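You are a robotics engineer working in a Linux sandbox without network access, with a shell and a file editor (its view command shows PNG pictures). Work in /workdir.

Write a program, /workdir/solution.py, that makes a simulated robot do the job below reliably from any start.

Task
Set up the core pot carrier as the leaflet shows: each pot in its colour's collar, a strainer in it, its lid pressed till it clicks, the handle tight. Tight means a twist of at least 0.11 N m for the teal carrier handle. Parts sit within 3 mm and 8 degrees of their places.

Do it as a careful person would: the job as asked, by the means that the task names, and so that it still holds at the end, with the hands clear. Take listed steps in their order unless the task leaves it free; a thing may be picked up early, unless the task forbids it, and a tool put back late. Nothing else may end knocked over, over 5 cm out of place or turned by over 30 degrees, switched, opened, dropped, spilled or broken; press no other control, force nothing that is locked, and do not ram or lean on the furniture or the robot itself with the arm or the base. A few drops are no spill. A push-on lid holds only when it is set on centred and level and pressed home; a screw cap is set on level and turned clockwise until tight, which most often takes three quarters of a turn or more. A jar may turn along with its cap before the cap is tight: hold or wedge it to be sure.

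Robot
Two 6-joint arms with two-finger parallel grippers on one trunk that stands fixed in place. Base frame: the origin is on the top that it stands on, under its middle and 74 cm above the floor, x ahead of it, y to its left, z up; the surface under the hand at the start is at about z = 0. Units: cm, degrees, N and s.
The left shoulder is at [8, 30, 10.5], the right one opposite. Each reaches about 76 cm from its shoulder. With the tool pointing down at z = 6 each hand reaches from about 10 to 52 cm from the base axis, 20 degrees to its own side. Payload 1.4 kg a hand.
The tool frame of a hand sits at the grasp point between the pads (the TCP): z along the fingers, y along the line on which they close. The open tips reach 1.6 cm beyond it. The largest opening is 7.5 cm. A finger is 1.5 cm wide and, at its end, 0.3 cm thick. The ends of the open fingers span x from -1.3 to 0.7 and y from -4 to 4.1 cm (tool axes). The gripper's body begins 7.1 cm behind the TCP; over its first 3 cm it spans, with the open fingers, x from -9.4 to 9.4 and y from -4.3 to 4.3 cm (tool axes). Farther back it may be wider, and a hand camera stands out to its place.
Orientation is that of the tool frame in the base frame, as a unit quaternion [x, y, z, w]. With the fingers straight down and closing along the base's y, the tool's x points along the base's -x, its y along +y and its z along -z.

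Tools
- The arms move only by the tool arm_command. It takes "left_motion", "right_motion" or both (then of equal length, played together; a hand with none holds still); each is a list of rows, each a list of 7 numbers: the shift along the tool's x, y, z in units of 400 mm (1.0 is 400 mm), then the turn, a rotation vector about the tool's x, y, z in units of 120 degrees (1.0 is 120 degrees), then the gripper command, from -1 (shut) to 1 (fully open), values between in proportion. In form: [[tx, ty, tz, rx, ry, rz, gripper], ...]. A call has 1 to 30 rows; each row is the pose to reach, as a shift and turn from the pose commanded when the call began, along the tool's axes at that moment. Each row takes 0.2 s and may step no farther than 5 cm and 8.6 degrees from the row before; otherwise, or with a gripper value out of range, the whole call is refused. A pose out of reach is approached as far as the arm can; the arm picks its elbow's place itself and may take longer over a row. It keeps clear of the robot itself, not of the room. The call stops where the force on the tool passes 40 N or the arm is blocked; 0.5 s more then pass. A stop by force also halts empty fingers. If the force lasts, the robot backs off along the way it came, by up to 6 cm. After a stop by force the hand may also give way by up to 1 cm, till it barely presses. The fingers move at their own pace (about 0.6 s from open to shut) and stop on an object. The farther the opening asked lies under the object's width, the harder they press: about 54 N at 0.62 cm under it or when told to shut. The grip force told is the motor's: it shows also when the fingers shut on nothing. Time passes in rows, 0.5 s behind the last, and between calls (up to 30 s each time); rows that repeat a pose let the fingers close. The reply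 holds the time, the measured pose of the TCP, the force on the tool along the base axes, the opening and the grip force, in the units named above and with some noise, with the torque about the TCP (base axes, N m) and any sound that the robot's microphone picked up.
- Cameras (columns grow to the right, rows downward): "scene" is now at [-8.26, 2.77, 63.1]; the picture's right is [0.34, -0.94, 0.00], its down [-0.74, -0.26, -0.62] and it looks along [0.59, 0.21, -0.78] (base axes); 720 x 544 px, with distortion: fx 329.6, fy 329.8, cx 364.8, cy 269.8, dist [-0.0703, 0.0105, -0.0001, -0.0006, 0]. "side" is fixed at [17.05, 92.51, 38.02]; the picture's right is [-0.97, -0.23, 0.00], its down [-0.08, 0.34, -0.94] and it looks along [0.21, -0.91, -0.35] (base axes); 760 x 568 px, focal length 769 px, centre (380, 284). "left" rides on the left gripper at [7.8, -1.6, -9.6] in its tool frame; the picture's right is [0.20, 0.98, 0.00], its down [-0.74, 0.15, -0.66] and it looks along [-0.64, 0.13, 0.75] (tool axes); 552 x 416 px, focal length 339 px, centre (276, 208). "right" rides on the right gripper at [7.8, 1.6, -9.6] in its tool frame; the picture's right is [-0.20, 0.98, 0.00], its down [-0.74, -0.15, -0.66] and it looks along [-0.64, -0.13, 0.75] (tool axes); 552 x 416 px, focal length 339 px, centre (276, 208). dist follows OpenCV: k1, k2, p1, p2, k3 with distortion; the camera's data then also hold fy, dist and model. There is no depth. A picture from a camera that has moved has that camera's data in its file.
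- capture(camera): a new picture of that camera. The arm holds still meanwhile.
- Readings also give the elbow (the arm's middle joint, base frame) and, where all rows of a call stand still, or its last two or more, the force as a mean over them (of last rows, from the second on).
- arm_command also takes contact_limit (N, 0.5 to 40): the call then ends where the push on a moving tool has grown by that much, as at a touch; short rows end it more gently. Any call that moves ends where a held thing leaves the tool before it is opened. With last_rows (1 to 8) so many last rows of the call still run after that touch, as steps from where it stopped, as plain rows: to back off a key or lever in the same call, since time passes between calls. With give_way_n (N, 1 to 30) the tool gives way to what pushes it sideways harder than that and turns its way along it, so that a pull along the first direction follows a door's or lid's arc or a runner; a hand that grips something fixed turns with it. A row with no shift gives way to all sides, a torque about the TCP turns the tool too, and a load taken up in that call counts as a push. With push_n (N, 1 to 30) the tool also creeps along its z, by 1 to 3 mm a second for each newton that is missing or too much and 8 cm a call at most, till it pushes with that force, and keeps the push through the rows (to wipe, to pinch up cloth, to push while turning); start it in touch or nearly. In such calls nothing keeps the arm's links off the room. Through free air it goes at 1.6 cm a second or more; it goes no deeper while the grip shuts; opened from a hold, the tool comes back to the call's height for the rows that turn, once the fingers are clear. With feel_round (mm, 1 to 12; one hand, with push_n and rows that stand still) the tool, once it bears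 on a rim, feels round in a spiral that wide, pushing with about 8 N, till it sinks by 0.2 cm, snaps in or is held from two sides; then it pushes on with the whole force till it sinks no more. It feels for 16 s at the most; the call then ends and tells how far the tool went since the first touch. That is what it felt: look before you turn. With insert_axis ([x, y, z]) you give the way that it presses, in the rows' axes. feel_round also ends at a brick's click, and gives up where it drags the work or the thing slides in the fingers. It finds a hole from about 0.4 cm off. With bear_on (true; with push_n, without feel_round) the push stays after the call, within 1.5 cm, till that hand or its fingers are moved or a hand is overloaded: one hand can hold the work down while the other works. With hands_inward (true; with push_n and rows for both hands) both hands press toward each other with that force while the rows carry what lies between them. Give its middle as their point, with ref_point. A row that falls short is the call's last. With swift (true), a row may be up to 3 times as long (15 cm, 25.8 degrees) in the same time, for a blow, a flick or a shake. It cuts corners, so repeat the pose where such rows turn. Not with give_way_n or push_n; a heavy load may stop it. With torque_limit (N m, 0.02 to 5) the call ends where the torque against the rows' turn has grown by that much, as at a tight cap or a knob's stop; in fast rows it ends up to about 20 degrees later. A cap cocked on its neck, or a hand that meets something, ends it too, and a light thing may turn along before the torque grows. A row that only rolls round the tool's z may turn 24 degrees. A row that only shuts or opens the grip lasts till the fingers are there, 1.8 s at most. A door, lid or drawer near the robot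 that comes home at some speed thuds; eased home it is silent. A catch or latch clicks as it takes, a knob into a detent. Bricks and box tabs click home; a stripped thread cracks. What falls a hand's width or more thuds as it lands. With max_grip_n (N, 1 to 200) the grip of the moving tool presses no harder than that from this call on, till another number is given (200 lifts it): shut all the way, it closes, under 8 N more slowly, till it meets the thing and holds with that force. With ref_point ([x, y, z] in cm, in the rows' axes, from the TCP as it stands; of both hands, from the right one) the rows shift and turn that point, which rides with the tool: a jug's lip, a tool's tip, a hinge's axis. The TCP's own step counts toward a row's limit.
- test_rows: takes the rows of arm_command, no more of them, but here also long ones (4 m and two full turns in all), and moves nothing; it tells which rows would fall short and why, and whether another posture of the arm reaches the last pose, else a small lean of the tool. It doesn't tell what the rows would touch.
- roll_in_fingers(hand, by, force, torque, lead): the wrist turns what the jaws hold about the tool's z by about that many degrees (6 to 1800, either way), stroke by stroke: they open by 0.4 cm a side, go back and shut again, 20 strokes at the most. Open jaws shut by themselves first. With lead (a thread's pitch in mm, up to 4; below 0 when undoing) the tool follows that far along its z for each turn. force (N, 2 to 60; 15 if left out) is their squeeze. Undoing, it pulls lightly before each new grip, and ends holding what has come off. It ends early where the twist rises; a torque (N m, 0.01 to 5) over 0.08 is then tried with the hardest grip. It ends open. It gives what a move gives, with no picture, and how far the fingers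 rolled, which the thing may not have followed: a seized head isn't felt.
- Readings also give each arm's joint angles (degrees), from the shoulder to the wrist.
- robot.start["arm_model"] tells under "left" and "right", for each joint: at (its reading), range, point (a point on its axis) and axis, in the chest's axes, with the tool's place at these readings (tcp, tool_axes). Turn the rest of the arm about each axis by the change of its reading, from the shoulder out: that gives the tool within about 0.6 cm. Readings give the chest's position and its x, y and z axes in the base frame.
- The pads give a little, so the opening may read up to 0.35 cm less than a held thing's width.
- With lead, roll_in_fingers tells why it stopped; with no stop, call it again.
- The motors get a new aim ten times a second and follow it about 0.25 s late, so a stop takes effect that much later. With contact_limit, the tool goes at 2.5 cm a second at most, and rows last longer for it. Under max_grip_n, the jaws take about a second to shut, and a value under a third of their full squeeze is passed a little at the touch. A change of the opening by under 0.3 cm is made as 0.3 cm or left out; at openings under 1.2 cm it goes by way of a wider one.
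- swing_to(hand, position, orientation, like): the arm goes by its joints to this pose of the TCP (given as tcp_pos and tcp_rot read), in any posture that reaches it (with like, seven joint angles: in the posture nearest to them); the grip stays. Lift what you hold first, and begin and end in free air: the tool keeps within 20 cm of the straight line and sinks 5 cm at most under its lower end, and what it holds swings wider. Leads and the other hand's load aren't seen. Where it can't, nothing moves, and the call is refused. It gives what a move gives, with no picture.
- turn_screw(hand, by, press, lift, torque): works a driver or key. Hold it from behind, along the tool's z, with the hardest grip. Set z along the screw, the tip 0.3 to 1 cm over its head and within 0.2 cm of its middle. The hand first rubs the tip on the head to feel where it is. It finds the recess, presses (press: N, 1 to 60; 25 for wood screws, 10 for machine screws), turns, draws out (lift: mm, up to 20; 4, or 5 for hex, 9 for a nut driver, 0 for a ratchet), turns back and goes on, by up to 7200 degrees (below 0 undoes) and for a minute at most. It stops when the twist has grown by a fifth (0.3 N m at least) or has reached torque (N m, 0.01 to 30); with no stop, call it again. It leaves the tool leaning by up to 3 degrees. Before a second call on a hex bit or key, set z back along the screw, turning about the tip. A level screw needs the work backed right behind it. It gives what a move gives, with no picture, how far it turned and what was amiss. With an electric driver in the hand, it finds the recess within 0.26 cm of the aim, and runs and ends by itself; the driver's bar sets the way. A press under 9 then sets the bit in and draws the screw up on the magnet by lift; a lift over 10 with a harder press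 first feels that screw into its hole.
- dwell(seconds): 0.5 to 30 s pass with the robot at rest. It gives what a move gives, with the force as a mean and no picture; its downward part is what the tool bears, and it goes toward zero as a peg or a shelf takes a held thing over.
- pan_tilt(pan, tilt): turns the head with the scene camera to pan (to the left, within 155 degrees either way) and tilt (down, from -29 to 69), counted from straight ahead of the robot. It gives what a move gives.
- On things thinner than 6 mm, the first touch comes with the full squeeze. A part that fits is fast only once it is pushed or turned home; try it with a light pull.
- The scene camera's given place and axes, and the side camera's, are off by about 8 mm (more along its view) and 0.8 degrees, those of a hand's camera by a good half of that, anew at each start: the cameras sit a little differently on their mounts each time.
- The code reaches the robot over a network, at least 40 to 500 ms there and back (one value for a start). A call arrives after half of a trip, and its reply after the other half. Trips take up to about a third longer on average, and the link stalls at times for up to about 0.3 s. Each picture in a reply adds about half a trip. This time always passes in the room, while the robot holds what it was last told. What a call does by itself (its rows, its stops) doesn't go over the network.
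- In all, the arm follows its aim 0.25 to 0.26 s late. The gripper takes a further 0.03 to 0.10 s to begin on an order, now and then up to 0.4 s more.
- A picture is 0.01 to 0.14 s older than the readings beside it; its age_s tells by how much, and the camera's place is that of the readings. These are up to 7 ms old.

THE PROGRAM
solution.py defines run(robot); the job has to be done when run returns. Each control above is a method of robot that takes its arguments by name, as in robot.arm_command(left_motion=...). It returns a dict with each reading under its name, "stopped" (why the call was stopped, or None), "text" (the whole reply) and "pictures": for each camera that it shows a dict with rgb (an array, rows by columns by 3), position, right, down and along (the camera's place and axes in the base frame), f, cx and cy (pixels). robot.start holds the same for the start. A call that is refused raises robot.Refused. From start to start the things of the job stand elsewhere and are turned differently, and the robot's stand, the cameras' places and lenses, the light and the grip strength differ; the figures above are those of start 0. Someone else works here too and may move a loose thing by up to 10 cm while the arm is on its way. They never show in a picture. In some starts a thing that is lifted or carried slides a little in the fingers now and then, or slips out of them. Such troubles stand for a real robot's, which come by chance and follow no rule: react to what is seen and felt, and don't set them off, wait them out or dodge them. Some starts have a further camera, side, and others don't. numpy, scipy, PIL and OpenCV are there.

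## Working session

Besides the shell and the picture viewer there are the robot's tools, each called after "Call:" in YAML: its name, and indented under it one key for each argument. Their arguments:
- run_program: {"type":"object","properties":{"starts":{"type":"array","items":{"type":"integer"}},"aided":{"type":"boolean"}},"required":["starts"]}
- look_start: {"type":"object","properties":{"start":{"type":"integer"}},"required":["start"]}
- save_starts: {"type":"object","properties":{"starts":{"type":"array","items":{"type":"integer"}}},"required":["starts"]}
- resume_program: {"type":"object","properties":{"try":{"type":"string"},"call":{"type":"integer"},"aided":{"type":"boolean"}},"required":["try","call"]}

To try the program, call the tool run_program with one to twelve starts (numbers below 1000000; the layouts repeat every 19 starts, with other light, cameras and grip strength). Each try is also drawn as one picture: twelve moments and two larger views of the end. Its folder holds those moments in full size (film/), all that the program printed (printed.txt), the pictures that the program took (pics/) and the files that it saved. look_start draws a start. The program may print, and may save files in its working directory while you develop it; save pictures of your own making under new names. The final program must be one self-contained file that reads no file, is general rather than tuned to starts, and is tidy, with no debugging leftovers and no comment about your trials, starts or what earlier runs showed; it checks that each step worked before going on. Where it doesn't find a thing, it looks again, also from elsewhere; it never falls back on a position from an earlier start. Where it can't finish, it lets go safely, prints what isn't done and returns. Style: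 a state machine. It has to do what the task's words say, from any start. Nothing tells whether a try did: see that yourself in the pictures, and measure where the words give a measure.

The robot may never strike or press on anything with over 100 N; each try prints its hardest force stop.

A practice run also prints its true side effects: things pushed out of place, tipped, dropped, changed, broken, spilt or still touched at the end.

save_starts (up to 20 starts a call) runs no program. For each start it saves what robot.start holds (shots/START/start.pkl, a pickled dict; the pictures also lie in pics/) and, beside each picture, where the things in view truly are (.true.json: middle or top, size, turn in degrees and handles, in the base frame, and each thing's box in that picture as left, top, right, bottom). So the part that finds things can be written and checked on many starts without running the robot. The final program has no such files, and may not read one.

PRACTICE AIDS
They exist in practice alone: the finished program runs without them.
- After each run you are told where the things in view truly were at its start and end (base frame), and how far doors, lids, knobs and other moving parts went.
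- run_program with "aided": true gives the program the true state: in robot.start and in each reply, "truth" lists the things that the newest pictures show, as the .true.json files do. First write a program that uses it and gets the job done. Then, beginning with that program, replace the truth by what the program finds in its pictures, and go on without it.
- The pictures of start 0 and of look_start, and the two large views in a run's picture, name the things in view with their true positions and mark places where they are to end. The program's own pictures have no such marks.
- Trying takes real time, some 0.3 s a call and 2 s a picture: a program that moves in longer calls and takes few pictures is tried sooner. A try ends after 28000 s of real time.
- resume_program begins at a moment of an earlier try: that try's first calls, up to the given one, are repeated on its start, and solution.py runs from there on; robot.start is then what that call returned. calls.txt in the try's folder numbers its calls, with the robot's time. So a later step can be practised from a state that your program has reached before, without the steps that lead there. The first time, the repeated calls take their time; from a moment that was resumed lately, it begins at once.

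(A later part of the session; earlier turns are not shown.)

Call:
run_program:
  starts: [300,301,302,303,304,305,306,307,308,309,310,317]
  aided: false

```text
start 300: the program ran to its end; ended at 882 s after 581 calls; force stops 0; side effects: none; picture: runs/032_start300/film.png
truly, at the start (base frame, cm): carrier disc middle [39.6, 14.9, 1.1], turned -54.0 degrees; red core pot middle [37.8, -11.0, 1.9], turned -90.0 degrees; white core strainer middle [44.5, -11.0, 2.2], turned -90.0 degrees; orange core pot middle [37.8, 45.8, 1.9], turned -90.0 degrees; white core strainer middle [44.5, 45.8, 2.2], turned -90.0 degrees; yellow core pot middle [37.8, 32.2, 1.9], turned -90.0 degrees; white core strainer middle [44.5, 32.2, 2.2], turned -90.0 degrees; green core pot middle [37.8, -17.8, 1.9], turned -90.0 degrees; white core strainer middle [44.5, -17.8, 2.2], turned -90.0 degrees; blue core pot middle [37.8, -4.2, 1.9], turned -90.0 degrees; white core strainer middle [44.5, -4.2, 2.2], turned -90.0 degrees; purple core pot middle [37.8, 39.0, 1.9], turned -90.0 degrees; white core strainer middle [44.5, 39.0, 2.2], turned -90.0 degrees; pale blue pot lid middle [31.1, -11.0, 1.3], turned -90.0 degrees; pale blue pot lid middle [31.1, 45.8, 1.3], turned -90.0 degrees; pale blue pot lid middle [31.1, 32.2, 1.3], turned -90.0 degrees
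truly, at the end (base frame, cm): carrier disc middle [39.5, 14.9, 1.1], turned -53.0 degrees; red core pot middle [44.0, 18.2, 2.8], turned -67.0 degrees; white core strainer middle [35.0, 11.4, 3.5], turned -50.0 degrees; orange core pot middle [44.6, 12.6, 2.8], turned -119.0 degrees; white core strainer middle [40.3, 9.3, 3.5], turned -145.0 degrees; yellow core pot middle [40.2, 9.3, 2.8], turned -114.0 degrees; white core strainer middle [44.7, 12.6, 3.5], turned -115.0 degrees; green core pot middle [35.0, 11.5, 2.8], turned 4.0 degrees; white core strainer middle [34.5, 17.1, 3.5], turned 20.0 degrees; blue core pot middle [34.4, 17.1, 2.8], turned -59.0 degrees; white core strainer middle [39.0, 20.5, 3.5], turned -37.0 degrees; purple core pot middle [38.9, 20.4, 2.8], turned -118.0 degrees; white core strainer middle [44.1, 18.2, 3.5], turned -116.0 degrees; pale blue pot lid middle [35.0, 11.5, 4.7], turned -77.0 degrees; pale blue pot lid middle [40.2, 9.3, 4.7], turned -115.0 degrees; pale blue pot lid middle [44.6, 12.6, 4.7], turned -120.0 degrees

start 301: the program ran to its end; ended at 839 s after 556 calls; force stops 0; side effects: none; picture: runs/032_start301/film.png
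truly, at the start (base frame, cm): carrier disc middle [30.0, -16.3, 1.1], turned 104.0 degrees; red core pot middle [32.8, -41.0, 1.9], turned -90.0 degrees; white core strainer middle [39.5, -41.0, 2.2], turned -90.0 degrees; orange core pot middle [34.0, 14.2, 1.9], turned -88.0 degrees; white core strainer middle [40.7, 14.4, 2.2], turned -88.0 degrees; yellow core pot middle [34.4, 0.6, 1.9], turned -88.0 degrees; white core strainer middle [41.1, 0.8, 2.2], turned -88.0 degrees; green core pot middle [32.8, -47.8, 1.9], turned -90.0 degrees; white core strainer middle [39.5, -47.8, 2.2], turned -90.0 degrees; blue core pot middle [32.8, -34.2, 1.9], turned -90.0 degrees; white core strainer middle [39.5, -34.2, 2.2], turned -90.0 degrees; purple core pot middle [34.2, 7.4, 1.9], turned -88.0 degrees; white core strainer middle [40.9, 7.6, 2.2], turned -88.0 degrees; pale blue pot lid middle [26.1, -41.0, 1.3], turned -90.0 degrees; pale blue pot lid middle [27.3, 14.0, 1.3], turned -88.0 degrees; pale blue pot lid middle [27.7, 0.5, 1.3], turned -88.0 degrees
truly, at the end (base frame, cm): carrier disc middle [29.9, -16.4, 1.1], turned 104.0 degrees; red core pot middle [24.5, -17.7, 2.8], turned -59.0 degrees; white core strainer middle [31.6, -11.0, 3.5], turned -37.0 degrees; orange core pot middle [26.1, -12.3, 2.8], turned -137.0 degrees; white core strainer middle [24.5, -17.6, 3.5], turned -149.0 degrees; yellow core pot middle [31.5, -11.0, 2.8], turned -97.0 degrees; white core strainer middle [26.2, -12.2, 3.5], turned -98.0 degrees; green core pot middle [35.4, -15.0, 2.8], turned -50.0 degrees; white core strainer middle [33.8, -20.4, 3.5], turned -53.0 degrees; blue core pot middle [33.8, -20.4, 2.8], turned -60.0 degrees; white core strainer middle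 [35.4, -14.9, 3.5], turned -37.0 degrees; purple core pot middle [28.4, -21.7, 2.8], turned -118.0 degrees; white core strainer middle [28.5, -21.7, 3.5], turned -140.0 degrees; pale blue pot lid middle [31.5, -11.0, 4.7], turned -60.0 degrees; pale blue pot lid middle [24.5, -17.7, 4.7], turned -119.0 degrees; pale blue pot lid middle [26.1, -12.3, 4.7], turned -109.0 degrees

start 302: the program ran to its end; ended at 894 s after 625 calls; force stops 0; side effects: none; picture: runs/032_start302/film.png
truly, at the start (base frame, cm): carrier disc middle [38.0, -5.7, 1.1], turned 169.0 degrees; red core pot middle [55.7, -23.5, 1.9], turned -45.0 degrees; white core strainer middle [60.5, -18.7, 2.2], turned -45.0 degrees; orange core pot middle [16.3, 16.7, 1.9], turned -44.0 degrees; white core strainer middle [21.0, 21.5, 2.2], turned -44.0 degrees; yellow core pot middle [26.1, 7.3, 1.9], turned -44.0 degrees; white core strainer middle [30.8, 12.1, 2.2], turned -44.0 degrees; green core pot middle [60.5, -28.3, 1.9], turned -45.0 degrees; white core strainer middle [65.3, -23.5, 2.2], turned -45.0 degrees; blue core pot middle [50.9, -18.7, 1.9], turned -45.0 degrees; white core strainer middle [55.6, -13.9, 2.2], turned -45.0 degrees; purple core pot middle [21.2, 12.0, 1.9], turned -44.0 degrees; white core strainer middle [25.9, 16.8, 2.2], turned -44.0 degrees; pale blue pot lid middle [51.0, -28.2, 1.3], turned -45.0 degrees; pale blue pot lid middle [11.7, 11.8, 1.3], turned -44.0 degrees; pale blue pot lid middle [21.5, 2.4, 1.3], turned -44.0 degrees
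truly, at the end (base frame, cm): carrier disc middle [37.8, -5.5, 1.1], turned 166.0 degrees; red core pot middle [36.5, -10.9, 2.8], turned -17.0 degrees; white core strainer middle [33.9, -1.6, 3.5], turned -5.0 degrees; orange core pot middle [32.4, -7.0, 2.8], turned -106.0 degrees; white core strainer middle [41.9, -9.4, 3.5], turned -78.0 degrees; yellow core pot middle [33.8, -1.6, 2.8], turned -59.0 degrees; white core strainer middle [43.3, -3.9, 3.5], turned -49.0 degrees; green core pot middle [39.2, -0.1, 2.8], turned -19.0 degrees; white core strainer middle [36.5, -10.9, 3.5], turned -6.0 degrees; blue core pot middle [43.2, -3.9, 2.8], turned -38.0 degrees; purple core pot middle [41.9, -9.4, 2.8], turned -77.0 degrees; white core strainer middle [32.5, -7.0, 3.5], turned -87.0 degrees; pale blue pot lid middle [36.5, -10.9, 4.7], turned -48.0 degrees; pale blue pot lid middle [33.8, -1.6, 4.7], turned -36.0 degrees; pale blue pot lid middle [43.2, -3.9, 4.7], turned -87.0 degrees; pale blue pot lid middle [32.4, -7.0, 4.7], turned -20.0 degrees

start 303: the program ran to its end; ended at 824 s after 567 calls; force stops 0; side effects: none; picture: runs/032_start303/film.png
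truly, at the start (base frame, cm): carrier disc middle [29.8, -23.4, 1.1], turned -78.0 degrees; red core pot middle [37.8, -46.0, 1.9], turned -90.0 degrees; white core strainer middle [44.5, -46.0, 2.2], turned -90.0 degrees; orange core pot middle [35.1, 8.9, 1.9], turned -78.0 degrees; white core strainer middle [41.7, 10.3, 2.2], turned -78.0 degrees; yellow core pot middle [37.9, -4.4, 1.9], turned -78.0 degrees; white core strainer middle [44.5, -3.0, 2.2], turned -78.0 degrees; green core pot middle [37.8, -52.8, 1.9], turned -90.0 degrees; white core strainer middle [44.5, -52.8, 2.2], turned -90.0 degrees; blue core pot middle [37.8, -39.2, 1.9], turned -90.0 degrees; white core strainer middle [44.5, -39.2, 2.2], turned -90.0 degrees; purple core pot middle [36.5, 2.3, 1.9], turned -78.0 degrees; white core strainer middle [43.1, 3.6, 2.2], turned -78.0 degrees; pale blue pot lid middle [31.1, -46.0, 1.3], turned -90.0 degrees; pale blue pot lid middle [28.6, 7.5, 1.3], turned -78.0 degrees; pale blue pot lid middle [31.4, -5.8, 1.3], turned -78.0 degrees
truly, at the end (base frame, cm): carrier disc middle [29.7, -23.4, 1.1], turned -77.0 degrees; red core pot middle [35.1, -22.1, 2.8], turned -60.0 degrees; white core strainer middle [31.4, -18.0, 3.5], turned -50.0 degrees; orange core pot middle [33.5, -27.5, 2.8], turned -115.0 degrees; white core strainer middle [24.1, -24.6, 3.5], turned -150.0 degrees; yellow core pot middle [28.1, -28.7, 2.8], turned -113.0 degrees; white core strainer middle [25.9, -19.3, 3.5], turned -70.0 degrees; green core pot middle [24.2, -24.6, 2.8], turned -88.0 degrees; white core strainer middle [33.5, -27.5, 3.5], turned -49.0 degrees; blue core pot middle [25.9, -19.3, 2.8], turned -74.0 degrees; white core strainer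 middle [35.2, -22.1, 3.5], turned -68.0 degrees; purple core pot middle [31.3, -18.0, 2.8], turned -108.0 degrees; white core strainer middle [28.1, -28.8, 3.5], turned -143.0 degrees; pale blue pot lid middle [31.3, -18.0, 4.7], turned -59.0 degrees; pale blue pot lid middle [24.2, -24.6, 4.7], turned -148.0 degrees; pale blue pot lid middle [25.9, -19.3, 4.7], turned -108.0 degrees

start 304: the program ran to its end; ended at 1048 s after 596 calls; force stops 0; side effects: none; picture: runs/032_start304/film.png
truly, at the start (base frame, cm): carrier disc middle [36.9, 13.8, 1.1], turned 153.0 degrees; red core pot middle [37.8, -11.0, 1.9], turned -90.0 degrees; white core strainer middle [44.5, -11.0, 2.2], turned -90.0 degrees; orange core pot middle [37.8, 45.8, 1.9], turned -90.0 degrees; white core strainer middle [44.5, 45.8, 2.2], turned -90.0 degrees; yellow core pot middle [37.8, 32.2, 1.9], turned -90.0 degrees; white core strainer middle [44.5, 32.2, 2.2], turned -90.0 degrees; green core pot middle [37.8, -17.8, 1.9], turned -90.0 degrees; white core strainer middle [44.5, -17.8, 2.2], turned -90.0 degrees; blue core pot middle [37.8, -4.2, 1.9], turned -90.0 degrees; white core strainer middle [44.5, -4.2, 2.2], turned -90.0 degrees; purple core pot middle [37.8, 39.0, 1.9], turned -90.0 degrees; white core strainer middle [44.5, 39.0, 2.2], turned -90.0 degrees; pale blue pot lid middle [31.1, -11.0, 1.3], turned -90.0 degrees; pale blue pot lid middle [31.1, 45.8, 1.3], turned -90.0 degrees; pale blue pot lid middle [31.1, 32.2, 1.3], turned -90.0 degrees
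truly, at the end (base frame, cm): carrier disc middle [36.9, 13.8, 1.1], turned 152.0 degrees; red core pot middle [34.4, 8.8, 2.8], turned -70.0 degrees; white core strainer middle [31.4, 13.5, 3.5], turned -77.0 degrees; orange core pot middle [31.4, 13.5, 2.8], turned -130.0 degrees; yellow core pot middle [34.0, 18.5, 2.8], turned -114.0 degrees; white core strainer middle [40.0, 9.1, 3.5], turned -119.0 degrees; green core pot middle [39.6, 18.7, 2.8], turned 2.0 degrees; white core strainer middle [34.0, 18.5, 3.5], turned -1.0 degrees; blue core pot middle [42.6, 14.0, 2.8], turned -59.0 degrees; white core strainer middle [39.6, 18.6, 3.5], turned -65.0 degrees; purple core pot middle [39.9, 9.1, 2.8], turned -131.0 degrees; white core strainer middle [42.6, 14.0, 3.5], turned -128.0 degrees; pale blue pot lid middle [31.4, 13.5, 4.7], turned -100.0 degrees; pale blue pot lid middle [34.4, 8.8, 4.7], turned -139.0 degrees; pale blue pot lid middle [39.9, 9.1, 4.7], turned -131.0 degrees; pale blue pot lid middle [34.0, 18.5, 4.7], turned 29.0 degrees

start 305: the program ran to its end; ended at 1165 s after 651 calls; force stops 0; side effects: none; picture: runs/032_start305/film.png
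truly, at the start (base frame, cm): carrier disc middle [30.6, -17.3, 1.1], turned -90.0 degrees; red core pot middle [37.8, -41.0, 1.9], turned -90.0 degrees; white core strainer middle [44.5, -41.0, 2.2], turned -90.0 degrees; orange core pot middle [37.7, 16.4, 1.9], turned -84.0 degrees; white core strainer middle [44.4, 17.2, 2.2], turned -84.0 degrees; yellow core pot middle [39.2, 2.9, 1.9], turned -84.0 degrees; white core strainer middle [45.9, 3.6, 2.2], turned -84.0 degrees; green core pot middle [37.8, -47.8, 1.9], turned -90.0 degrees; white core strainer middle [44.5, -47.8, 2.2], turned -90.0 degrees; blue core pot middle [37.8, -34.2, 1.9], turned -90.0 degrees; white core strainer middle [44.5, -34.2, 2.2], turned -90.0 degrees; purple core pot middle [38.5, 9.7, 1.9], turned -84.0 degrees; white core strainer middle [45.1, 10.4, 2.2], turned -84.0 degrees; pale blue pot lid middle [31.1, -41.0, 1.3], turned -90.0 degrees; pale blue pot lid middle [31.1, 15.7, 1.3], turned -84.0 degrees; pale blue pot lid middle [32.6, 2.2, 1.3], turned -84.0 degrees
truly, at the end (base frame, cm): carrier disc middle [30.5, -17.3, 1.1], turned -85.0 degrees; red core pot middle [36.1, -16.9, 2.8], turned -6.0 degrees; white core strainer middle [32.9, -12.2, 3.5], turned -37.0 degrees; orange core pot middle [33.7, -21.9, 2.8], turned 159.0 degrees; white core strainer middle [24.9, -17.7, 3.5], turned -143.0 degrees; yellow core pot middle [28.2, -22.3, 2.8], turned -117.0 degrees; white core strainer middle [27.3, -12.7, 3.5], turned -98.0 degrees; green core pot middle [25.0, -17.6, 2.8], turned -54.0 degrees; white core strainer middle [33.8, -21.9, 3.5], turned -41.0 degrees; blue core pot middle [27.3, -12.6, 2.8], turned -41.0 degrees; white core strainer middle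 [36.1, -16.8, 3.5], turned -44.0 degrees; purple core pot middle [32.9, -12.2, 2.8], turned -98.0 degrees; white core strainer middle [28.2, -22.3, 3.5], turned -147.0 degrees; pale blue pot lid middle [32.9, -12.2, 4.7], turned 45.0 degrees; pale blue pot lid middle [25.0, -17.6, 4.7], turned -58.0 degrees; pale blue pot lid middle [27.3, -12.6, 4.7], turned -118.0 degrees

start 306: the program ran to its end; ended at 1039 s after 610 calls; force stops 0; side effects: none; picture: runs/032_start306/film.png
truly, at the start (base frame, cm): carrier disc middle [33.1, -7.2, 1.1], turned 42.0 degrees; red core pot middle [55.7, -23.5, 1.9], turned -45.0 degrees; white core strainer middle [60.5, -18.7, 2.2], turned -45.0 degrees; orange core pot middle [17.1, 18.4, 1.9], turned -45.0 degrees; white core strainer middle [21.8, 23.2, 2.2], turned -45.0 degrees; yellow core pot middle [26.7, 8.8, 1.9], turned -45.0 degrees; white core strainer middle [31.4, 13.5, 2.2], turned -45.0 degrees; green core pot middle [60.5, -28.3, 1.9], turned -45.0 degrees; white core strainer middle [65.3, -23.5, 2.2], turned -45.0 degrees; blue core pot middle [50.9, -18.7, 1.9], turned -45.0 degrees; white core strainer middle [55.6, -13.9, 2.2], turned -45.0 degrees; purple core pot middle [21.9, 13.6, 1.9], turned -45.0 degrees; white core strainer middle [26.6, 18.3, 2.2], turned -45.0 degrees; pale blue pot lid middle [51.0, -28.2, 1.3], turned -45.0 degrees; pale blue pot lid middle [12.3, 13.7, 1.3], turned -45.0 degrees; pale blue pot lid middle [22.0, 4.1, 1.3], turned -45.0 degrees
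truly, at the end (base frame, cm): carrier disc middle [33.0, -7.4, 1.1], turned 40.0 degrees; red core pot middle [29.4, -3.1, 2.8], turned 5.0 degrees; white core strainer middle [29.5, -3.1, 3.5], turned -16.0 degrees; orange core pot middle [34.9, -2.1, 2.8], turned -98.0 degrees; white core strainer middle [31.3, -12.6, 3.5], turned -126.0 degrees; yellow core pot middle [38.6, -6.3, 2.8], turned -68.0 degrees; white core strainer middle [38.6, -6.3, 3.5], turned -77.0 degrees; green core pot middle [36.7, -11.6, 2.8], turned -25.0 degrees; white core strainer middle [27.7, -8.4, 3.5], turned -18.0 degrees; blue core pot middle [31.2, -12.7, 2.8], turned -36.0 degrees; white core strainer middle [34.9, -2.0, 3.5], turned -27.0 degrees; purple core pot middle [27.6, -8.4, 2.8], turned -56.0 degrees; white core strainer middle [36.8, -11.6, 3.5], turned -80.0 degrees; pale blue pot lid middle [29.4, -3.1, 4.7], turned -16.0 degrees; pale blue pot lid middle [36.7, -11.6, 4.7], turned -6.0 degrees; pale blue pot lid middle [38.6, -6.3, 4.7], turned -98.0 degrees

start 307: the program ran to its end; ended at 849 s after 576 calls; force stops 0; side effects: none; picture: runs/032_start307/film.png
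truly, at the start (base frame, cm): carrier disc middle [30.4, -16.5, 1.1], turned 25.0 degrees; red core pot middle [37.8, -41.0, 1.9], turned -90.0 degrees; white core strainer middle [44.5, -41.0, 2.2], turned -90.0 degrees; orange core pot middle [36.4, 15.7, 1.9], turned -86.0 degrees; white core strainer middle [43.1, 16.2, 2.2], turned -86.0 degrees; yellow core pot middle [37.5, 2.1, 1.9], turned -86.0 degrees; white core strainer middle [44.1, 2.7, 2.2], turned -86.0 degrees; green core pot middle [37.8, -47.8, 1.9], turned -90.0 degrees; white core strainer middle [44.5, -47.8, 2.2], turned -90.0 degrees; blue core pot middle [37.8, -34.2, 1.9], turned -90.0 degrees; white core strainer middle [44.5, -34.2, 2.2], turned -90.0 degrees; purple core pot middle [36.9, 8.9, 1.9], turned -86.0 degrees; white core strainer middle [43.6, 9.4, 2.2], turned -86.0 degrees; pale blue pot lid middle [31.1, -41.0, 1.3], turned -90.0 degrees; pale blue pot lid middle [29.7, 15.2, 1.3], turned -86.0 degrees; pale blue pot lid middle [30.8, 1.6, 1.3], turned -86.0 degrees
truly, at the end (base frame, cm): carrier disc middle [30.3, -16.5, 1.1], turned 26.0 degrees; red core pot middle [27.8, -11.5, 2.8], turned -38.0 degrees; white core strainer middle [35.9, -16.9, 3.5], turned -40.0 degrees; orange core pot middle [33.4, -11.8, 2.8], turned -124.0 degrees; white core strainer middle [27.2, -21.0, 3.5], turned -175.0 degrees; yellow core pot middle [35.9, -16.9, 2.8], turned -116.0 degrees; white core strainer middle [32.8, -21.5, 3.5], turned -115.0 degrees; green core pot middle [32.8, -21.5, 2.8], turned -59.0 degrees; blue core pot middle [27.2, -21.1, 2.8], turned -64.0 degrees; white core strainer middle [33.4, -11.8, 3.5], turned -48.0 degrees; purple core pot middle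 [24.8, -16.1, 2.8], turned -115.0 degrees; white core strainer middle [24.8, -16.1, 3.5], turned -105.0 degrees; pale blue pot lid middle [35.9, -16.9, 4.7], turned -9.0 degrees; pale blue pot lid middle [27.2, -21.1, 4.7], turned -178.0 degrees; pale blue pot lid middle [32.8, -21.5, 4.7], turned -106.0 degrees; pale blue pot lid middle [27.8, -11.5, 4.7], turned -29.0 degrees

start 308: the program ran to its end; ended at 940 s after 577 calls; force stops 0; side effects: none; picture: runs/032_start308/film.png
truly, at the start (base frame, cm): carrier disc middle [27.3, -19.8, 1.1], turned -73.0 degrees; red core pot middle [32.8, -46.0, 1.9], turned -90.0 degrees; white core strainer middle [39.5, -46.0, 2.2], turned -90.0 degrees; orange core pot middle [32.8, 10.6, 1.9], turned -93.0 degrees; white core strainer middle [39.5, 10.2, 2.2], turned -93.0 degrees; yellow core pot middle [32.1, -3.0, 1.9], turned -93.0 degrees; white core strainer middle [38.8, -3.4, 2.2], turned -93.0 degrees; green core pot middle [32.8, -52.8, 1.9], turned -90.0 degrees; white core strainer middle [39.5, -52.8, 2.2], turned -90.0 degrees; blue core pot middle [32.8, -39.2, 1.9], turned -90.0 degrees; white core strainer middle [39.5, -39.2, 2.2], turned -90.0 degrees; purple core pot middle [32.4, 3.8, 1.9], turned -93.0 degrees; white core strainer middle [39.1, 3.4, 2.2], turned -93.0 degrees; pale blue pot lid middle [26.1, -46.0, 1.3], turned -90.0 degrees; pale blue pot lid middle [26.1, 10.9, 1.3], turned -93.0 degrees; pale blue pot lid middle [25.4, -2.7, 1.3], turned -93.0 degrees
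truly, at the end (base frame, cm): carrier disc middle [27.3, -19.9, 1.1], turned -71.0 degrees; red core pot middle [32.7, -18.0, 2.8], turned -21.0 degrees; white core strainer middle [28.5, -14.3, 3.5], turned -35.0 degrees; orange core pot middle [31.6, -23.5, 2.8], turned -142.0 degrees; white core strainer middle [22.1, -21.7, 3.5], turned -61.0 degrees; yellow core pot middle [26.4, -25.4, 2.8], turned -161.0 degrees; white core strainer middle [23.1, -16.2, 3.5], turned -123.0 degrees; green core pot middle [22.2, -21.7, 2.8], turned -100.0 degrees; white core strainer middle [31.6, -23.5, 3.5], turned -37.0 degrees; blue core pot middle [23.2, -16.2, 2.8], turned -50.0 degrees; white core strainer middle [32.7, -18.1, 3.5], turned 3.0 degrees; purple core pot middle [28.5, -14.3, 2.8], turned -100.0 degrees; white core strainer middle [26.4, -25.4, 3.5], turned -152.0 degrees; pale blue pot lid middle [28.5, -14.3, 4.7], turned -55.0 degrees; pale blue pot lid middle [22.2, -21.7, 4.7], turned -61.0 degrees; pale blue pot lid middle [23.2, -16.2, 4.7], turned -130.0 degrees

start 309: the program ran to its end; ended at 924 s after 603 calls; force stops 0; side effects: none; picture: runs/032_start309/film.png
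truly, at the start (base frame, cm): carrier disc middle [28.7, -19.6, 1.1], turned 176.0 degrees; red core pot middle [37.8, -41.0, 1.9], turned -90.0 degrees; white core strainer middle [44.5, -41.0, 2.2], turned -90.0 degrees; orange core pot middle [37.0, 14.7, 1.9], turned -81.0 degrees; white core strainer middle [43.6, 15.7, 2.2], turned -81.0 degrees; yellow core pot middle [39.1, 1.3, 1.9], turned -81.0 degrees; white core strainer middle [45.7, 2.3, 2.2], turned -81.0 degrees; green core pot middle [37.8, -47.8, 1.9], turned -90.0 degrees; white core strainer middle [44.5, -47.8, 2.2], turned -90.0 degrees; blue core pot middle [37.8, -34.2, 1.9], turned -90.0 degrees; white core strainer middle [44.5, -34.2, 2.2], turned -90.0 degrees; purple core pot middle [38.0, 8.0, 1.9], turned -81.0 degrees; white core strainer middle [44.6, 9.0, 2.2], turned -81.0 degrees; pale blue pot lid middle [31.1, -41.0, 1.3], turned -90.0 degrees; pale blue pot lid middle [30.4, 13.7, 1.3], turned -81.0 degrees; pale blue pot lid middle [32.4, 0.3, 1.3], turned -81.0 degrees
truly, at the end (base frame, cm): carrier disc middle [28.7, -19.6, 1.1], turned 178.0 degrees; red core pot middle [28.5, -25.2, 2.8], turned -77.0 degrees; white core strainer middle [33.5, -22.6, 3.5], turned -32.0 degrees; orange core pot middle [23.7, -22.1, 2.8], turned -153.0 degrees; white core strainer middle [23.6, -22.1, 3.5], turned 153.0 degrees; yellow core pot middle [24.0, -16.5, 2.8], turned -107.0 degrees; white core strainer middle [28.6, -25.2, 3.5], turned -131.0 degrees; green core pot middle [28.9, -14.0, 2.8], turned -37.0 degrees; white core strainer middle [29.0, -13.9, 3.5], turned -38.0 degrees; blue core pot middle [33.6, -17.0, 2.8], turned -47.0 degrees; white core strainer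 middle [33.7, -16.9, 3.5], turned -48.0 degrees; purple core pot middle [33.5, -22.6, 2.8], turned -63.0 degrees; white core strainer middle [24.0, -16.5, 3.5], turned -99.0 degrees; pale blue pot lid middle [33.5, -22.6, 4.7], turned -7.0 degrees; pale blue pot lid middle [23.7, -22.1, 4.7], turned -150.0 degrees; pale blue pot lid middle [28.5, -25.2, 4.7], turned -130.0 degrees

start 310: the program ran to its end; ended at 970 s after 602 calls; force stops 0; side effects: none; picture: runs/032_start310/film.png
truly, at the start (base frame, cm): carrier disc middle [38.5, 13.7, 1.1], turned 131.0 degrees; red core pot middle [37.8, -11.0, 1.9], turned -90.0 degrees; white core strainer middle [44.5, -11.0, 2.2], turned -90.0 degrees; orange core pot middle [38.3, 46.1, 1.9], turned -85.0 degrees; white core strainer middle [45.0, 46.7, 2.2], turned -85.0 degrees; yellow core pot middle [39.5, 32.5, 1.9], turned -85.0 degrees; white core strainer middle [46.2, 33.1, 2.2], turned -85.0 degrees; green core pot middle [37.8, -17.8, 1.9], turned -90.0 degrees; white core strainer middle [44.5, -17.8, 2.2], turned -90.0 degrees; blue core pot middle [37.8, -4.2, 1.9], turned -90.0 degrees; white core strainer middle [44.5, -4.2, 2.2], turned -90.0 degrees; purple core pot middle [38.9, 39.3, 1.9], turned -85.0 degrees; white core strainer middle [45.6, 39.9, 2.2], turned -85.0 degrees; pale blue pot lid middle [31.1, -11.0, 1.3], turned -90.0 degrees; pale blue pot lid middle [31.6, 45.5, 1.3], turned -85.0 degrees; pale blue pot lid middle [32.8, 32.0, 1.3], turned -85.0 degrees
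truly, at the end (base frame, cm): carrier disc middle [38.4, 13.7, 1.1], turned 130.0 degrees; red core pot middle [34.2, 10.1, 2.8], turned -88.0 degrees; white core strainer middle [37.6, 19.2, 3.5], turned 6.0 degrees; orange core pot middle [33.3, 15.6, 2.8], turned -132.0 degrees; white core strainer middle [42.9, 17.2, 3.5], turned -129.0 degrees; yellow core pot middle [37.6, 19.2, 2.8], turned -128.0 degrees; white core strainer middle [43.8, 11.6, 3.5], turned -116.0 degrees; green core pot middle [42.8, 17.2, 2.8], turned -12.0 degrees; white core strainer middle [33.2, 15.6, 3.5], turned -45.0 degrees; blue core pot middle [43.7, 11.7, 2.8], turned -73.0 degrees; white core strainer middle [34.3, 10.1, 3.5], turned -92.0 degrees; purple core pot middle [39.4, 8.1, 2.8], turned -136.0 degrees; white core strainer middle [39.5, 8.1, 3.5], turned -126.0 degrees; pale blue pot lid middle [37.6, 19.2, 4.7], turned -79.0 degrees; pale blue pot lid middle [42.8, 17.2, 4.7], turned -166.0 degrees; pale blue pot lid middle [43.7, 11.7, 4.7], turned -126.0 degrees

start 317: the program ran to its end; ended at 1089 s after 673 calls; force stops 0; side effects: none; picture: runs/032_start317/film.png
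truly, at the start (base frame, cm): carrier disc middle [39.4, -5.4, 1.1], turned -39.0 degrees; red core pot middle [55.7, -23.5, 1.9], turned -45.0 degrees; white core strainer middle [60.5, -18.7, 2.2], turned -45.0 degrees; orange core pot middle [17.4, 15.8, 1.9], turned -42.0 degrees; white core strainer middle [21.9, 20.8, 2.2], turned -42.0 degrees; yellow core pot middle [27.6, 6.8, 1.9], turned -42.0 degrees; white core strainer middle [32.0, 11.8, 2.2], turned -42.0 degrees; green core pot middle [60.5, -28.3, 1.9], turned -45.0 degrees; white core strainer middle [65.3, -23.5, 2.2], turned -45.0 degrees; blue core pot middle [50.9, -18.7, 1.9], turned -45.0 degrees; white core strainer middle [55.6, -13.9, 2.2], turned -45.0 degrees; purple core pot middle [22.5, 11.3, 1.9], turned -42.0 degrees; white core strainer middle [27.0, 16.3, 2.2], turned -42.0 degrees; pale blue pot lid middle [51.0, -28.2, 1.3], turned -45.0 degrees; pale blue pot lid middle [13.0, 10.8, 1.3], turned -42.0 degrees; pale blue pot lid middle [23.1, 1.8, 1.3], turned -42.0 degrees
truly, at the end (base frame, cm): carrier disc middle [38.8, -6.2, 1.1], turned -44.0 degrees; red core pot middle [42.8, -2.3, 2.8], turned -14.0 degrees; white core strainer middle [33.5, -4.8, 3.5], turned -29.0 degrees; orange core pot middle [44.3, -7.6, 2.8], turned -69.0 degrees; white core strainer middle [40.4, -11.5, 3.5], turned -96.0 degrees; yellow core pot middle [40.4, -11.6, 2.8], turned -74.0 degrees; white core strainer middle [42.8, -2.4, 3.5], turned -50.0 degrees; green core pot middle [35.0, -10.2, 2.8], turned -19.0 degrees; white core strainer middle [35.0, -10.2, 3.5], turned -29.0 degrees; blue core pot middle [33.5, -4.8, 2.8], turned -42.0 degrees; white core strainer middle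 [37.3, -0.7, 3.5], turned -41.0 degrees; purple core pot middle [37.4, -0.7, 2.8], turned -44.0 degrees; white core strainer middle [44.4, -7.6, 3.5], turned -86.0 degrees; pale blue pot lid middle [33.5, -4.8, 4.7], turned 19.0 degrees; pale blue pot lid middle [40.4, -11.6, 4.7], turned -97.0 degrees; pale blue pot lid middle [42.8, -2.3, 4.7], turned -26.0 degrees
```

```bash
cd /workdir && ls -d runs/032_* && for d in runs/032_*; do echo "== $d: printed $(wc -c < $d/printed.txt) bytes; pics $(ls $d/pics/*.png 2>/dev/null | wc -l)"; head -c 400 $d/printed.txt; done; ls runs/032_start300 runs/032_start300/film | head -40; tail -15 runs/032_start300/calls.txt | cut -c1-220
```

```text
runs/032_start300
runs/032_start301
runs/032_start302
runs/032_start303
runs/032_start304
runs/032_start305
runs/032_start306
runs/032_start307
runs/032_start308
runs/032_start309
runs/032_start310
runs/032_start317
== runs/032_start300: printed 0 bytes; pics 202
== runs/032_start301: printed 0 bytes; pics 192
== runs/032_start302: printed 0 bytes; pics 216
== runs/032_start303: printed 0 bytes; pics 201
== runs/032_start304: printed 0 bytes; pics 203
== runs/032_start305: printed 0 bytes; pics 229
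== runs/032_start306: printed 0 bytes; pics 208
== runs/032_start307: printed 0 bytes; pics 202
== runs/032_start308: printed 0 bytes; pics 198
== runs/032_start309: printed 0 bytes; pics 211
== runs/032_start310: printed 0 bytes; pics 206
== runs/032_start317: printed 0 bytes; pics 237
runs/032_start300:
calls.txt
film
film.png
pics
printed.txt
solution.py

runs/032_start300/film:
00_0s.png
01_36s.png
02_74s.png
03_108s.png
04_154s.png
05_217s.png
06_274s.png
07_385s.png
08_534s.png
09_665s.png
10_786s.png
11_882s.png
567 852.6 s arm_command
568 854.2 s arm_command
569 862.6 s arm_command
570 863.9 s arm_command
571 865.1 s arm_command
572 866.4 s arm_command
573 867.6 s arm_command
574 869.1 s arm_command
575 870.1 s arm_command
576 871.4 s arm_command
577 872.8 s arm_command
578 872.9 s capture
579 876.8 s arm_command
580 876.9 s capture
581 881.4 s arm_command
```

```bash
cd /workdir && cat > tmp/end32.py <<'EOF'
import glob, os
from PIL import Image, ImageDraw
runs = sorted(glob.glob('runs/032_start*'))
W, H = 400, 338
sheet = Image.new('RGB', (4 * W, 3 * H))
for i, r in enumerate(runs):
    p = sorted(glob.glob(r + '/pics/*.png') + glob.glob(r + '/pics/*.jpg'), key=lambda s: int(os.path.basename(s).split('_')[0]))[-1]
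    im = Image.open(p).convert('RGB').crop((116, 30, 436, 300)).resize((W, H), Image.LANCZOS)
    ImageDraw.Draw(im).text((5, 5), r[-3:] + ' ' + os.path.basename(p), fill=(255, 0, 0))
    sheet.paste(im, (i % 4 * W, i // 4 * H))
    print(r, p)
sheet.save('tmp/end32.png')
EOF
python tmp/end32.py
```

```text
runs/032_start300 runs/032_start300/pics/634_left.png
runs/032_start301 runs/032_start301/pics/608_right.png
runs/032_start302 runs/032_start302/pics/679_right.png
runs/032_start303 runs/032_start303/pics/618_right.png
runs/032_start304 runs/032_start304/pics/652_left.png
runs/032_start305 runs/032_start305/pics/709_right.png
runs/032_start306 runs/032_start306/pics/666_right.png
runs/032_start307 runs/032_start307/pics/628_right.png
runs/032_start308 runs/032_start308/pics/630_right.png
runs/032_start309 runs/032_start309/pics/657_right.png
runs/032_start310 runs/032_start310/pics/657_left.png
runs/032_start317 runs/032_start317/pics/730_right.png
```

View /workdir/tmp/end32.png

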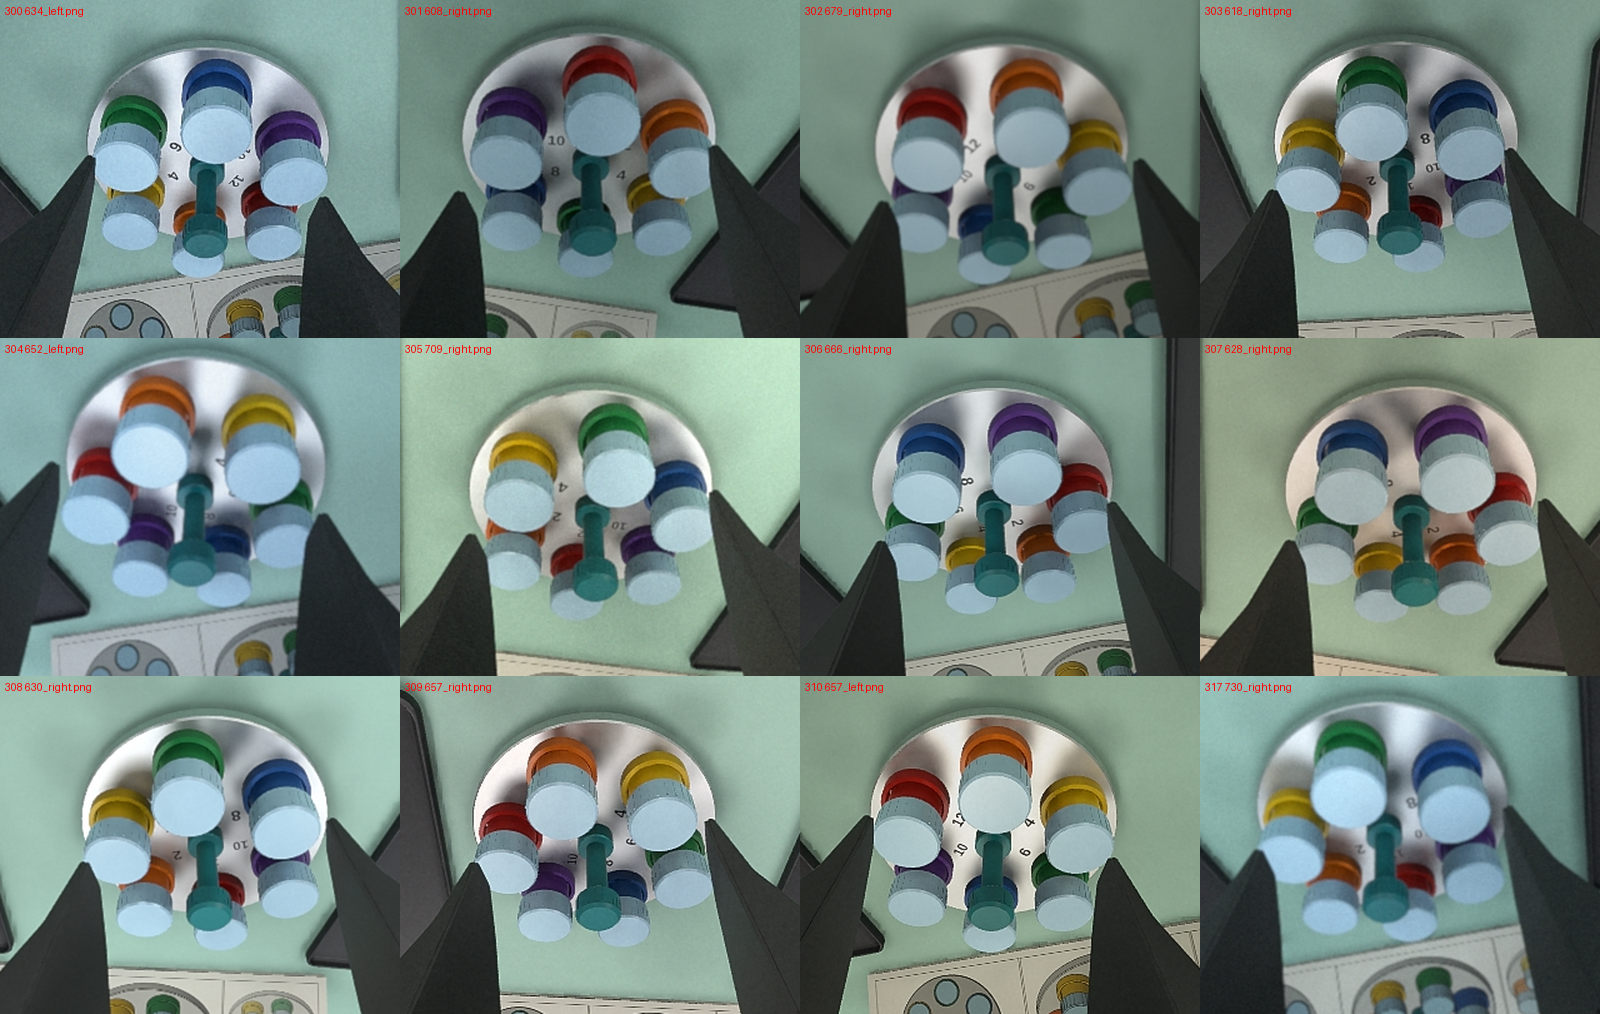

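```bash
cd /workdir && cat > tmp/film32.py <<'EOF'
import glob, os
from PIL import Image, ImageDraw
runs = sorted(glob.glob('runs/032_start*'))
W, H = 480, 360
sheet = Image.new('RGB', (4 * W, 3 * H))
for i, r in enumerate(runs):
    p = sorted(glob.glob(r + '/film/*.png'))[-1]
    im = Image.open(p).convert('RGB')
    if i == 0: print(im.size)
    im = im.resize((W, H), Image.LANCZOS)
    ImageDraw.Draw(im).text((5, 25), r[-3:] + ' ' + os.path.basename(p), fill=(255, 0, 0))
    sheet.paste(im, (i % 4 * W, i // 4 * H))
sheet.save('tmp/film32.png')
EOF
python tmp/film32.py; for d in runs/032_*; do echo "$d $(awk '{print $4}' $d/calls.txt | sort | uniq -c | tr '\n' ' ')"; done; grep -n "^class \|^def \|    def " solution.py | sed -n '95,200p' | cut -c1-140
```

```text
(640, 400)
runs/032_start300     381 arm_command     198 capture       1 dwell       1 pan_tilt 
runs/032_start301     366 arm_command     188 capture       1 dwell       1 pan_tilt 
runs/032_start302     411 arm_command     212 capture       1 dwell       1 pan_tilt 
runs/032_start303     368 arm_command     197 capture       1 dwell       1 pan_tilt 
runs/032_start304     395 arm_command     199 capture       1 dwell       1 pan_tilt 
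runs/032_start305     424 arm_command     225 capture       1 dwell       1 pan_tilt 
runs/032_start306     404 arm_command     204 capture       1 dwell       1 pan_tilt 
runs/032_start307     376 arm_command     198 capture       1 dwell       1 pan_tilt 
runs/032_start308     381 arm_command     194 capture       1 dwell       1 pan_tilt 
runs/032_start309     394 arm_command     207 capture       1 dwell       1 pan_tilt 
runs/032_start310     398 arm_command     202 capture       1 dwell       1 pan_tilt 
runs/032_start317     438 arm_command     233 capture       1 dwell       1 pan_tilt 
790:    def correction(self, angles):
795:    def readings_for(self, angles):
798:    def nudge(self, step):
805:    def pose(self):
808:    def slopes(self, pivot):
816:    def margin(self, angles):
819:    def balls(self, angles, opening):
829:    def hulls(self, own):
840:    def tucked(self, swing):
844:    def angles_for(self, pose):
847:    def tipped(self, pose, pivot):
855:    def aim(self):
859:    def halt(self):
863:    def send(self, rows, **options):
870:    def pass_through(self, points, rest, **options):
887:    def follow(self, path, pace=3.5, opening=None, rest=0, spin=6.0, **options):
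901:    def glide(self, target, pace=2.0, rest=1, **options):
907:    def rise(self, height, pace=1.5):
911:    def jaws(self, opening, **options):
916:def grip_for(opening):
920:def camera_pose(picture):
925:class Camera(Frame):
926:    def __init__(self, belief, name, parent, local, doubt):
931:class Link:
934:    def __init__(self, robot, belief):
938:    def call(self, control, **arguments):
955:class Thing(Frame):
958:    def __init__(self, belief, kind, colour=None):
967:    def __str__(self):
970:    def put(self, parent, local, doubt):
975:    def loose(self):
979:    def tilt(self):
983:    def radius(self):
987:    def height(self):
990:    def middle(self):
993:    def cocked(self):
998:    def resting(self, place, yaw, tilt):
1005:class Bench:
1008:    def __init__(self, robot):
1025:    def seated(self, kind, colour):
1028:    def filled(self):
1031:    def refill(self):
1034:    def view(self, picture, camera, fingers=False):
1047:    def look(self, camera, fingers=False):
1050:    def find_fingers(self, view, arm):
1061:    def noise(self, view, thing):
1071:    def screens(self, view, thing):
1081:    def measure(self, view, thing, start=None):
1091:    def confirm(self, view, thing, start=None, least=0.5):
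1100:    def recover(self, view, thing, extra, least=0.5, guesses=()):
1120:    def in_view(self, view, thing):
1131:    def ground(self, view, place, radius):
1139:    def find_disc(self, view):
1157:    def open_places(self, but=None):
1165:    def settle(self, view, part, place):
1171:    def find_again(self, view, part):
1192:    def blobs(self, view, part):
1210:    def postures(self, view, part, pixel, along, askew):
1225:    def rummage(self, view, part, around=None, within=np.inf):
1249:    def discover(self, view):
1261:    def sweep(self, view):
1273:    def chart(self, view):
1292:    def over_table(self, points):
1300:    def leeway(self, arm, angles, opening):
1305:    def clearance(self, arm, angles, opening, ignore=()):
1353:def hold(height, lean, depth=0.0):
1359:def grip_on(part, tilt, lean, turning):
1368:def spare_grip(part, tilt, lean):
1375:def by_ends(grip):
1379:def breadth(part, grip):
1383:def turns_for(part, tilt):
1387:def all_round(place):
1391:def level_frames(pose, height, tilt):
1401:def posture(tilt):
1405:class Stance:
1408:    def __init__(self, cost, hand=None, part=None):
1412:class Move:
1415:    def __init__(self, part, arm, opening, take, leave, cost, berth=None):
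1420:    def grip(self):
1425:def cheapest(options):
1429:class Planner:
1430:    def __init__(self, bench):
1433:    def spurn(self, hand):
1437:    def costs(self, arm, poses, grip, opening, ignore, lift=LIFT):
1452:    def stance(self, arm, poses, grip, opening, ignore, lift=LIFT, extra=0.0):
1458:    def taking(self, arm, part, poses, grip):
1466:    def leaving(self, arm, part, grip, berth, foot):
1480:    def seating(self, part, pose, berth, foot):
1492:    def spots(self, part, count=24):
1510:    def onward(self, part, spot, tilt, berth, foot):
1523:    def transfer(self, part, leans, berth, foot):
1551:    def next_move(self, part, berth, foot):
1561:    def putting_away(self, arm, part):
1572:    def pressing(self, lid):
1582:    def screwing(self, handle):
1591:    def viewpoint(self, arm, target, distance=24, roll=0, lean=10, lowest=12):
1611:    def parking(self, arm):
1624:    def raised(arm, angles, height):
1632:    def route(self, arm, goal, opening):
1636:        def dense(keys):
1680:class Job:
1683:    def __init__(self, robot):
1691:    def run(self):
1706:    def pending(self):
1711:    def arms_near(self, place):
1714:    def park(self, arm):
```

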